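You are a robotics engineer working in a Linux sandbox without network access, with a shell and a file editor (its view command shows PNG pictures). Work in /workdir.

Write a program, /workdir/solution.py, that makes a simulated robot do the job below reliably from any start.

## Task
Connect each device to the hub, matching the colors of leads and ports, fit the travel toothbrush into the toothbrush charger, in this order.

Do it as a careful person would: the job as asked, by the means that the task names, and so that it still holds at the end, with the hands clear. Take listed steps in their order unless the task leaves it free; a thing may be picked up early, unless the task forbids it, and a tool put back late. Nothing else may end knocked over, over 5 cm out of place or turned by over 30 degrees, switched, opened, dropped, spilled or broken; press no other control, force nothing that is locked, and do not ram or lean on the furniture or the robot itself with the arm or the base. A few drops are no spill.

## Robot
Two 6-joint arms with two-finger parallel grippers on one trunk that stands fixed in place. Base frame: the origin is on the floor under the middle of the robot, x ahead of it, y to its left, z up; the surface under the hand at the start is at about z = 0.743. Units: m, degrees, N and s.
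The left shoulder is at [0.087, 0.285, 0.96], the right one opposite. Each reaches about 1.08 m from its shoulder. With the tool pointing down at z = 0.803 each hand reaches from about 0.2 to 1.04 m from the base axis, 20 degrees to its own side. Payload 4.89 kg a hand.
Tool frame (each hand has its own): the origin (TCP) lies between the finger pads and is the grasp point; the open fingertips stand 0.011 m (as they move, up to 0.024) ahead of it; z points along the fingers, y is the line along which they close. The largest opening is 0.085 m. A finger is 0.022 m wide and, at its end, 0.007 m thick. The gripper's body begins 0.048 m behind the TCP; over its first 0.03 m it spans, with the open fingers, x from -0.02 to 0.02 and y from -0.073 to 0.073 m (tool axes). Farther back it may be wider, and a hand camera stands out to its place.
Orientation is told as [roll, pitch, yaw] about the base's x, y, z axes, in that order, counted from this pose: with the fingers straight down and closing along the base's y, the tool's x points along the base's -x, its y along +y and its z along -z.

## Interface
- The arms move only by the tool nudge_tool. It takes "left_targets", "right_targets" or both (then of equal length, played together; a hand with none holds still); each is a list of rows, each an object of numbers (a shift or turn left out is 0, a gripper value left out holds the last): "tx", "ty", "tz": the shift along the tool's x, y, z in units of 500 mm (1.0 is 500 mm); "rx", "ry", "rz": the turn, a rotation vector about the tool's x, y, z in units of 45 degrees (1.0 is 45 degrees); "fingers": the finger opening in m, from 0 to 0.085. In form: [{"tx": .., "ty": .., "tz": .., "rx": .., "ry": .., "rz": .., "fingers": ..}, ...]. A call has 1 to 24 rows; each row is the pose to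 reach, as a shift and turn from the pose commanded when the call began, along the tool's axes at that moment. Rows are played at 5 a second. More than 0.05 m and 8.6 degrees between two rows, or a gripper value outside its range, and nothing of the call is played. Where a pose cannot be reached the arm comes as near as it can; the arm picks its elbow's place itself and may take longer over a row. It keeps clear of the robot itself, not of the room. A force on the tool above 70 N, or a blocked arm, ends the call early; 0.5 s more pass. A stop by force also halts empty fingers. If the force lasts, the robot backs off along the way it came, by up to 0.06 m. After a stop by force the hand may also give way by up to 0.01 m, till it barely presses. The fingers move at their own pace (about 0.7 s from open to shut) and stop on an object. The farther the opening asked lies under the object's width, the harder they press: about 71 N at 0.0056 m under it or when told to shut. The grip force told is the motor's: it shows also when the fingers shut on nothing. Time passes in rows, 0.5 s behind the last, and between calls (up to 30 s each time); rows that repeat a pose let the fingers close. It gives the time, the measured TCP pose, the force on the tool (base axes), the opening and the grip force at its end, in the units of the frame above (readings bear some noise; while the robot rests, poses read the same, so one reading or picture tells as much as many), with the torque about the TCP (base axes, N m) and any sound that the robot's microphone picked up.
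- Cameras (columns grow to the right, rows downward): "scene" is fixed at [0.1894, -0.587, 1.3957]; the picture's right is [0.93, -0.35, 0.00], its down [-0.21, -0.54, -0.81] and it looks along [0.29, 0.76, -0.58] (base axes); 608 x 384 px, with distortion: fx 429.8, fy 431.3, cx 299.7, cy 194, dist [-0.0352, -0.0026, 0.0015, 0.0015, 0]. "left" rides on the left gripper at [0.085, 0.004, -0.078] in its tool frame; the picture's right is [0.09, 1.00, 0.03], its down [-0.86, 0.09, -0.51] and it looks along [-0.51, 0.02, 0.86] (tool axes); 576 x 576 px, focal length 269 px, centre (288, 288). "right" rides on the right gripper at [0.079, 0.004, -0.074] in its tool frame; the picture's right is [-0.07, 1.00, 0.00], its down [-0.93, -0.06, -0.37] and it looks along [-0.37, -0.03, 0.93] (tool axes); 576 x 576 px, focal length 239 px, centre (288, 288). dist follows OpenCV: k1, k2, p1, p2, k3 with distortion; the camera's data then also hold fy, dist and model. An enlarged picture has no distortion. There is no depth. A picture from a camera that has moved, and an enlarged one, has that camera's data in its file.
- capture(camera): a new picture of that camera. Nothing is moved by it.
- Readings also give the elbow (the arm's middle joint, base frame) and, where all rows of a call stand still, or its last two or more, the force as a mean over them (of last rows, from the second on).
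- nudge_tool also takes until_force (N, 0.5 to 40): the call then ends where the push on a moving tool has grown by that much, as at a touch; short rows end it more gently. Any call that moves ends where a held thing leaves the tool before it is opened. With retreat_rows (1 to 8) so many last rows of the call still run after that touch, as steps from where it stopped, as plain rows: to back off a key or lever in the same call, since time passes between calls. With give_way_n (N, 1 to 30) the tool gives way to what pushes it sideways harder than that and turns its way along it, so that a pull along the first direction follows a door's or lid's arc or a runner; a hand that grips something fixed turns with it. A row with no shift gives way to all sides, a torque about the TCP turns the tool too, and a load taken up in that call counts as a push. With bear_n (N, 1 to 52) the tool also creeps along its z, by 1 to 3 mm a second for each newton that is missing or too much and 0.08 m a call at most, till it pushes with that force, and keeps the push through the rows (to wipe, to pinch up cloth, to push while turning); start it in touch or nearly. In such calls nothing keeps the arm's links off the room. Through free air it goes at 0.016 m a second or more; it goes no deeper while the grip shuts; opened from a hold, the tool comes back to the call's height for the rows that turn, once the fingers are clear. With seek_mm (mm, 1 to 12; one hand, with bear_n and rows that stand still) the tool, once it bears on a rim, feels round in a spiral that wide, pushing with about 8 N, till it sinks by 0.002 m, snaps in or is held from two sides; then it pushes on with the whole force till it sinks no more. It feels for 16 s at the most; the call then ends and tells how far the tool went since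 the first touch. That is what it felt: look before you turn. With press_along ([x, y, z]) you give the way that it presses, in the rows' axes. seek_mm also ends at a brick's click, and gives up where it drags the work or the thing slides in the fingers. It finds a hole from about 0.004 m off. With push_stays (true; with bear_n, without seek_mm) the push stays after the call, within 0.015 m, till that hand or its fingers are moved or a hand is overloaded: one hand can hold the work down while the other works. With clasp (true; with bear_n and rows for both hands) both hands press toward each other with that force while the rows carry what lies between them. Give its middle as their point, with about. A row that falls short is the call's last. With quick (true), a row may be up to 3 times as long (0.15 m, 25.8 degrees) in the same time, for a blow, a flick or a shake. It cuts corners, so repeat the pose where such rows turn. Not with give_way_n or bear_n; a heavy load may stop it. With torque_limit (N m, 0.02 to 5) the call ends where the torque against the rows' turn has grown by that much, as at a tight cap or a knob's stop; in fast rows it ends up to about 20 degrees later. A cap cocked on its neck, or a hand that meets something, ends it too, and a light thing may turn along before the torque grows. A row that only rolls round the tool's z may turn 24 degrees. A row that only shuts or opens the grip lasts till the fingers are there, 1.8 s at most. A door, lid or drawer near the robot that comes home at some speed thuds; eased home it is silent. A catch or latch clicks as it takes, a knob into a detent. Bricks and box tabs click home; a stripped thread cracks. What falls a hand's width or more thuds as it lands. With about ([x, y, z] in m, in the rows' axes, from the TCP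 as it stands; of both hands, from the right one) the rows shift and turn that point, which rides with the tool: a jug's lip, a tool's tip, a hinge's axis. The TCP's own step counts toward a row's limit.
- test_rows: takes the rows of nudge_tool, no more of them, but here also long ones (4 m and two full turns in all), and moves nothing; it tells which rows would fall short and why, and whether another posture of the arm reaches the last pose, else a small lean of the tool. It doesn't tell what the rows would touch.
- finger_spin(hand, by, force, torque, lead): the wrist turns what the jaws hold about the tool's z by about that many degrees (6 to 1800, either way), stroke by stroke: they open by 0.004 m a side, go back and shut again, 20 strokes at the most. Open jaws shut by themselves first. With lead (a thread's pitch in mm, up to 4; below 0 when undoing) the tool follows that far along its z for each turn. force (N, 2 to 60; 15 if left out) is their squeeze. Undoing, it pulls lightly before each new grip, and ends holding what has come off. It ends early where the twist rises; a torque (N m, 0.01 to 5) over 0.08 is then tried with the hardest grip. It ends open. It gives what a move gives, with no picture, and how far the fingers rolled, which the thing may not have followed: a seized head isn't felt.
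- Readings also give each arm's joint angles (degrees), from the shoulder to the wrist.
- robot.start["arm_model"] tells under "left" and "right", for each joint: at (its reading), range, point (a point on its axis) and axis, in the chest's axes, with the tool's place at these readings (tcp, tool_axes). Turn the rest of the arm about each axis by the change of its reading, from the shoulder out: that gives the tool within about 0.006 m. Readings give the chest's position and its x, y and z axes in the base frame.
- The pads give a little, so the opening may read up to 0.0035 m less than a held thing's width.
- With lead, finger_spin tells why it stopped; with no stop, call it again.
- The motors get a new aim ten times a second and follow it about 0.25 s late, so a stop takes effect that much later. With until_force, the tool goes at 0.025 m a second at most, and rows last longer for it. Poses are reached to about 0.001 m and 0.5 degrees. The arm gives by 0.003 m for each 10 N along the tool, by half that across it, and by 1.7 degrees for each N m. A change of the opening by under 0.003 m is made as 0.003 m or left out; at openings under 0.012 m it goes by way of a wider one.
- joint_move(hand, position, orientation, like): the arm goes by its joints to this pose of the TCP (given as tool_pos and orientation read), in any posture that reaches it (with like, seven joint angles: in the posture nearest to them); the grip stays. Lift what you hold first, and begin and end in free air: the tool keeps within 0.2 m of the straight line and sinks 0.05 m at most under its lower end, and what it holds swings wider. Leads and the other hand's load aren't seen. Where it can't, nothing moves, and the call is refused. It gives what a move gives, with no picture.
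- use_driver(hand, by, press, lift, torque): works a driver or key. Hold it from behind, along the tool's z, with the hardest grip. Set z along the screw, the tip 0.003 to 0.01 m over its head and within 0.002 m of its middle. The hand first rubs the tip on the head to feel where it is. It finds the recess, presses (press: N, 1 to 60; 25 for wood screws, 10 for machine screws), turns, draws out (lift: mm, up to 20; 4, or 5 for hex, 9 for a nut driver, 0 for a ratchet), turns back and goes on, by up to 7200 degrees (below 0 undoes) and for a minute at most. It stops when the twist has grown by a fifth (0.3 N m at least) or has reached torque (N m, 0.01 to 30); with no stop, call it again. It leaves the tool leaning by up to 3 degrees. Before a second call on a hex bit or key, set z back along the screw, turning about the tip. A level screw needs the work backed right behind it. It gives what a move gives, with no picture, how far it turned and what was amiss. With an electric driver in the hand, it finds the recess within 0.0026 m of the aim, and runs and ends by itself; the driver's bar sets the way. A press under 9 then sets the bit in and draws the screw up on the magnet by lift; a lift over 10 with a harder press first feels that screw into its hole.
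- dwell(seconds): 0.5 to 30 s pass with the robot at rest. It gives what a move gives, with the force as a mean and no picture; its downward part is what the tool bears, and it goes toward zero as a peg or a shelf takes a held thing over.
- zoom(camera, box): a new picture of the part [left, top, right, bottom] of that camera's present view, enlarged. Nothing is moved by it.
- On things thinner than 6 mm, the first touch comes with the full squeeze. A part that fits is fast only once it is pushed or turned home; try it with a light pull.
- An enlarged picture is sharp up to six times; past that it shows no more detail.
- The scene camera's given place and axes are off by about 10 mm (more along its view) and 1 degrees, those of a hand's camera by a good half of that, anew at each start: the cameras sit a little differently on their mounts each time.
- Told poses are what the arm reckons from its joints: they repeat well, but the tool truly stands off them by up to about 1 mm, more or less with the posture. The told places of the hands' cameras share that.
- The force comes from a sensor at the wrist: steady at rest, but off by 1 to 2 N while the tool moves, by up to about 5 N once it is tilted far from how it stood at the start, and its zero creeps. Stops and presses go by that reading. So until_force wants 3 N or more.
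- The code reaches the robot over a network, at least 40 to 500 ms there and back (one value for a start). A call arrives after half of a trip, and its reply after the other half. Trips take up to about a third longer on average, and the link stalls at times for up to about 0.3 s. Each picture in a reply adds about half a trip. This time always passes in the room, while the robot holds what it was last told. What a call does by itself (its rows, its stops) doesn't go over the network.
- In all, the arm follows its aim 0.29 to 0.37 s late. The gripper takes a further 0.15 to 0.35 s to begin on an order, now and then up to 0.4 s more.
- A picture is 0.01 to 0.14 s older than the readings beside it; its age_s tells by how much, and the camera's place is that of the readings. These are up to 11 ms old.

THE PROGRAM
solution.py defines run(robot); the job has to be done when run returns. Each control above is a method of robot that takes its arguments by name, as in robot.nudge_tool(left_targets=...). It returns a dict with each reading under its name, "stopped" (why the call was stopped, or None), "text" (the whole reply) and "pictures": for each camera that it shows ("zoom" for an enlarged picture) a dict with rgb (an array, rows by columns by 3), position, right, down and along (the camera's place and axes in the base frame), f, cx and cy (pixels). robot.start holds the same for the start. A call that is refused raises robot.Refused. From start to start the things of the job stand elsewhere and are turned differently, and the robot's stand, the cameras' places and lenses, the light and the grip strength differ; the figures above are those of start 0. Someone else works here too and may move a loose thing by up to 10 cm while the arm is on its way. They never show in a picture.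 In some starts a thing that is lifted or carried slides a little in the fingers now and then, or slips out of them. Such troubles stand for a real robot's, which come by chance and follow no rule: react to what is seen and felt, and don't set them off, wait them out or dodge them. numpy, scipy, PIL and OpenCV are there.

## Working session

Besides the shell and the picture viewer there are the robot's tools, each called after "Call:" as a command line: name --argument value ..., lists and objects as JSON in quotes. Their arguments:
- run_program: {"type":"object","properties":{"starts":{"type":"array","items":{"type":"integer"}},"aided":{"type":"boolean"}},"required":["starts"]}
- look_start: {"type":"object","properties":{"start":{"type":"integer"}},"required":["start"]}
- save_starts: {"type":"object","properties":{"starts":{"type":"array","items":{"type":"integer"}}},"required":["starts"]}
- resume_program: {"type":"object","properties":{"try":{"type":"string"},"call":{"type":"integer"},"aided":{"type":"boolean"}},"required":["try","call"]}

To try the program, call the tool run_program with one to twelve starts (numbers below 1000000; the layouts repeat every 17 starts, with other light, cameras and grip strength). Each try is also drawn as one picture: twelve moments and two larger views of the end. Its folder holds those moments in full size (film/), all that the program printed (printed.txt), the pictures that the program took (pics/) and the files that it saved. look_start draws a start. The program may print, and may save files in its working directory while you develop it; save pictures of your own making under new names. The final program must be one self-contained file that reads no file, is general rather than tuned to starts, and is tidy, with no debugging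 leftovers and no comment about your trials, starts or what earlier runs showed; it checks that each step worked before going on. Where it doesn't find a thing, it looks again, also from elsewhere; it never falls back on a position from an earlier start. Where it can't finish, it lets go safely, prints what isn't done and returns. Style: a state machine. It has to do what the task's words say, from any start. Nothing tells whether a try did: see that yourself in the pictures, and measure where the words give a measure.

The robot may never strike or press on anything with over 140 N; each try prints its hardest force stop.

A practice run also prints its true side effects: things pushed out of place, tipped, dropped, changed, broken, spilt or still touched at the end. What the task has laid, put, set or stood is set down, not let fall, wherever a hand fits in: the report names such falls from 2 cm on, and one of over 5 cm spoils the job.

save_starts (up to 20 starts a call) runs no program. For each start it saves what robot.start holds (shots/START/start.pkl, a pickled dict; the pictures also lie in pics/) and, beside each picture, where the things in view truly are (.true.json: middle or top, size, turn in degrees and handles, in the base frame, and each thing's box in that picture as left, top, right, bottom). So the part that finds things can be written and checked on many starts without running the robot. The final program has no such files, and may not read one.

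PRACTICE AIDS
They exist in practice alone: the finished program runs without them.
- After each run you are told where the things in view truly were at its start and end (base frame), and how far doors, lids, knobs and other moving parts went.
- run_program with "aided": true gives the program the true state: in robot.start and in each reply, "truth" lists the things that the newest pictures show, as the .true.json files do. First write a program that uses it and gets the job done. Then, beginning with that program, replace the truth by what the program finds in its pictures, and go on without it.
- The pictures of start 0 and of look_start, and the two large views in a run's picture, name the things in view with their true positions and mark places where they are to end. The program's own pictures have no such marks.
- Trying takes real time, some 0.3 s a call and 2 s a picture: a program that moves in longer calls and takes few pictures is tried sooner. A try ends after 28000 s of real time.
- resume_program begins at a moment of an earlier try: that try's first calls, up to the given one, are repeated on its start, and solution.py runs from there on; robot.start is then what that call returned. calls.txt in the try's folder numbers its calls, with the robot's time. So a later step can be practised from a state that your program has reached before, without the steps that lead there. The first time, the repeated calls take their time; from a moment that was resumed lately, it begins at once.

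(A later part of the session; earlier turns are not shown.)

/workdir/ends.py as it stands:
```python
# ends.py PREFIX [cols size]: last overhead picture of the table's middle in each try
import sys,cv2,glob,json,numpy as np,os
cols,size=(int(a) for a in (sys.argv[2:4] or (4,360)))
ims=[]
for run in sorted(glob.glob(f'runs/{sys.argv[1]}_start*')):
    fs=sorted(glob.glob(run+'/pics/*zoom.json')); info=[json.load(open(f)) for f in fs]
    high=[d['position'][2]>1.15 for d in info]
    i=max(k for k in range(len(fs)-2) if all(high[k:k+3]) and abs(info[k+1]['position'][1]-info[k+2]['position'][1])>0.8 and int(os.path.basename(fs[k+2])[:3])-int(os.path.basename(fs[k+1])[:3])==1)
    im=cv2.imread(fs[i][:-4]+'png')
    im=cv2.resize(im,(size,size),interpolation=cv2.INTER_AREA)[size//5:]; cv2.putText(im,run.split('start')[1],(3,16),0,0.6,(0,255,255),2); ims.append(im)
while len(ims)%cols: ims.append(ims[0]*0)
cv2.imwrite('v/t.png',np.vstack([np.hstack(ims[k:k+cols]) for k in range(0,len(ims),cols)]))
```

View /workdir/runs/029_start312/film.png

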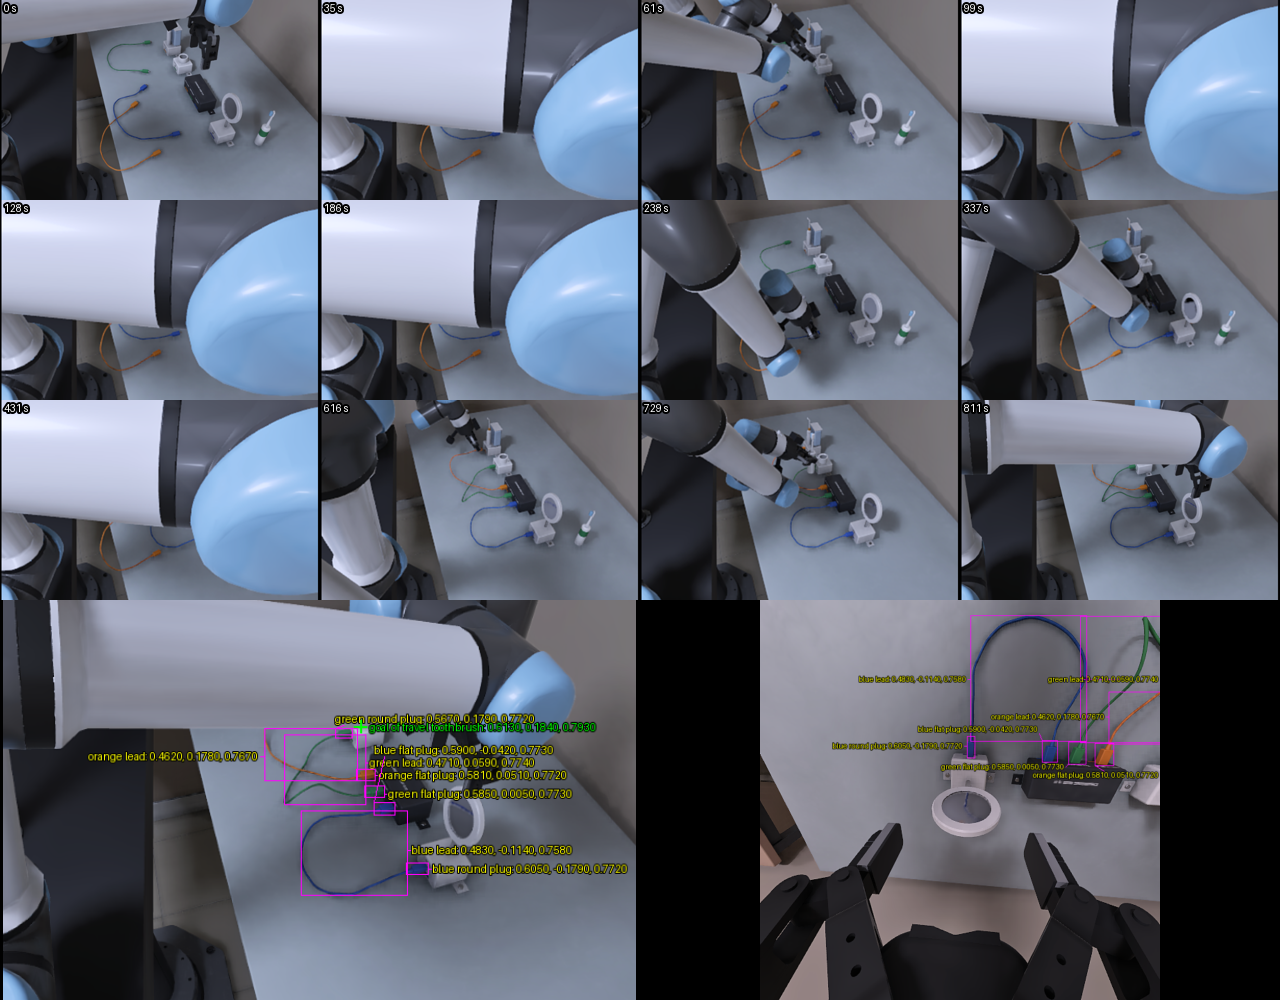

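```bash
cd /workdir && cat runs/029_start312/printed.txt; python3 ends.py 029 && cp v/t.png v/ends_029.png; cmp solution.py runs/029_start312/solution.py && echo same file
```

```text
same file
```

View /workdir/v/ends_029.png

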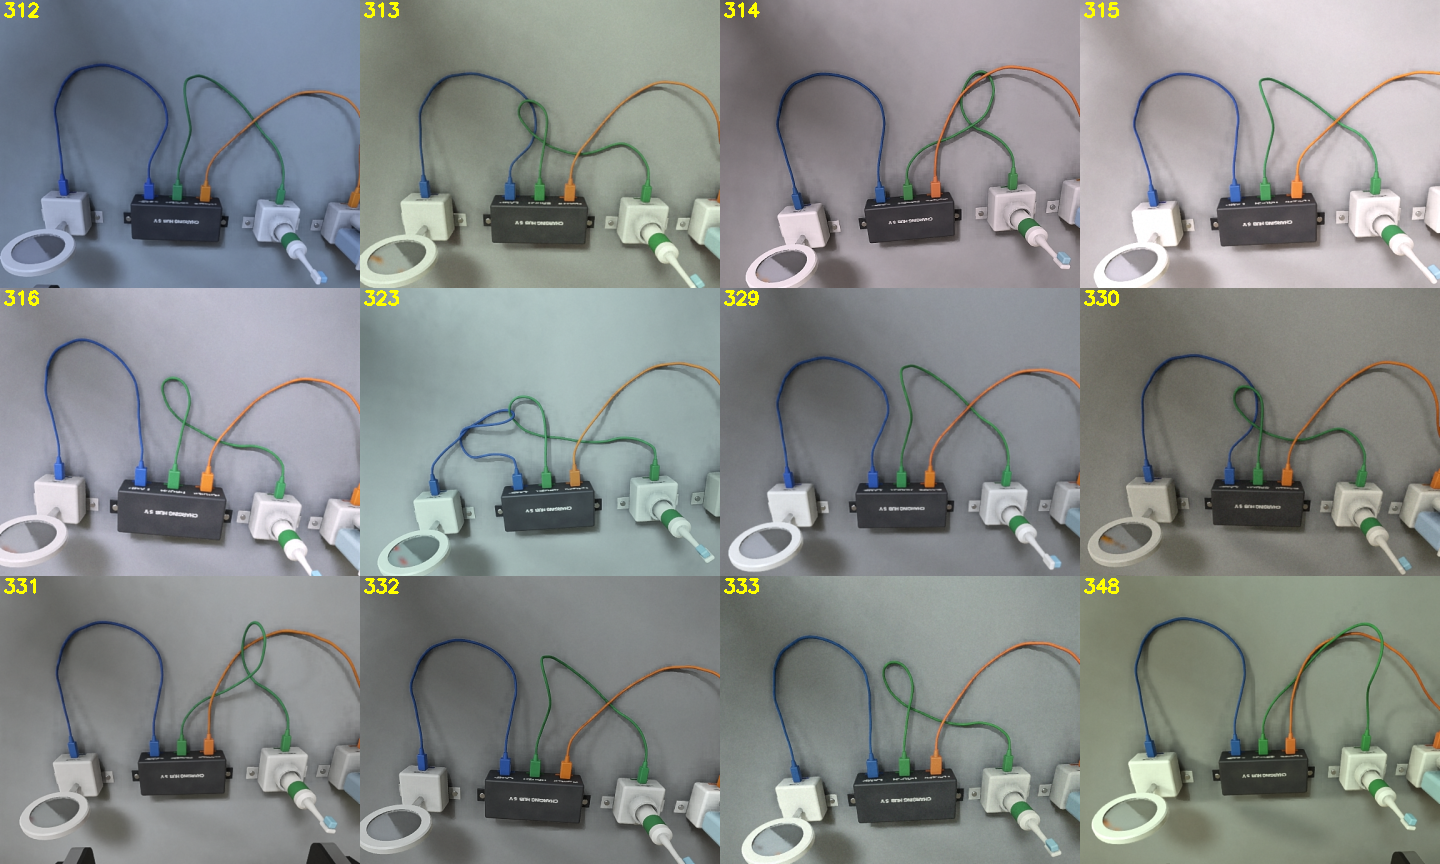

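```bash
cd /workdir && for r in runs/028_start* runs/029_start*; do [ -s $r/printed.txt ] && echo "$r: $(sort $r/printed.txt | uniq -c | tr -s ' ' | tr '\n' ';')"; done; ls runs/029_start312/pics/*.png | tail -13; tail -3 runs/029_start312/calls.txt; grep -c "Not done" runs/02[89]_start*/printed.txt | grep -v ":0"
```

```text
runs/028_start301:  1 CARRY_PLUG: the thing was held up on its way; 1 LAY_PLUG: the thing was held up on its way;
runs/028_start302:  1 CARRY_PLUG: the thing was held up on its way; 1 PICK_PLUG: row 1 steps farther than a row can; nothing moved;
runs/028_start303:  1 PARK_BRUSH: there is no clear way to carry the thing; 2 SEAT_BRUSH: the thing slipped out of the fingers; 1 SEAT_BRUSH: there is no clear way to carry the thing;
runs/028_start306:  1 PICK_PLUG: the fingers did not close on the thing alone; 1 PUSH_PLUG: the blue round plug did not go home;
runs/028_start310:  1 PARK_BRUSH: the thing was held up on its way;
runs/028_start311:  4 LAY_PLUG: there is no clear way to carry the thing;
runs/029_start313:  1 PUSH_PLUG: the blue flat plug does not sit right in its port;
runs/029_start312/pics/337_zoom.png
runs/029_start312/pics/350_zoom.png
runs/029_start312/pics/352_zoom.png
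runs/029_start312/pics/354_zoom.png
runs/029_start312/pics/356_zoom.png
runs/029_start312/pics/358_zoom.png
runs/029_start312/pics/359_zoom.png
runs/029_start312/pics/361_zoom.png
runs/029_start312/pics/363_zoom.png
runs/029_start312/pics/365_zoom.png
runs/029_start312/pics/367_zoom.png
runs/029_start312/pics/370_zoom.png
runs/029_start312/pics/373_zoom.png
320 808.6 s zoom
321 810.7 s nudge_tool
322 810.7 s zoom
```

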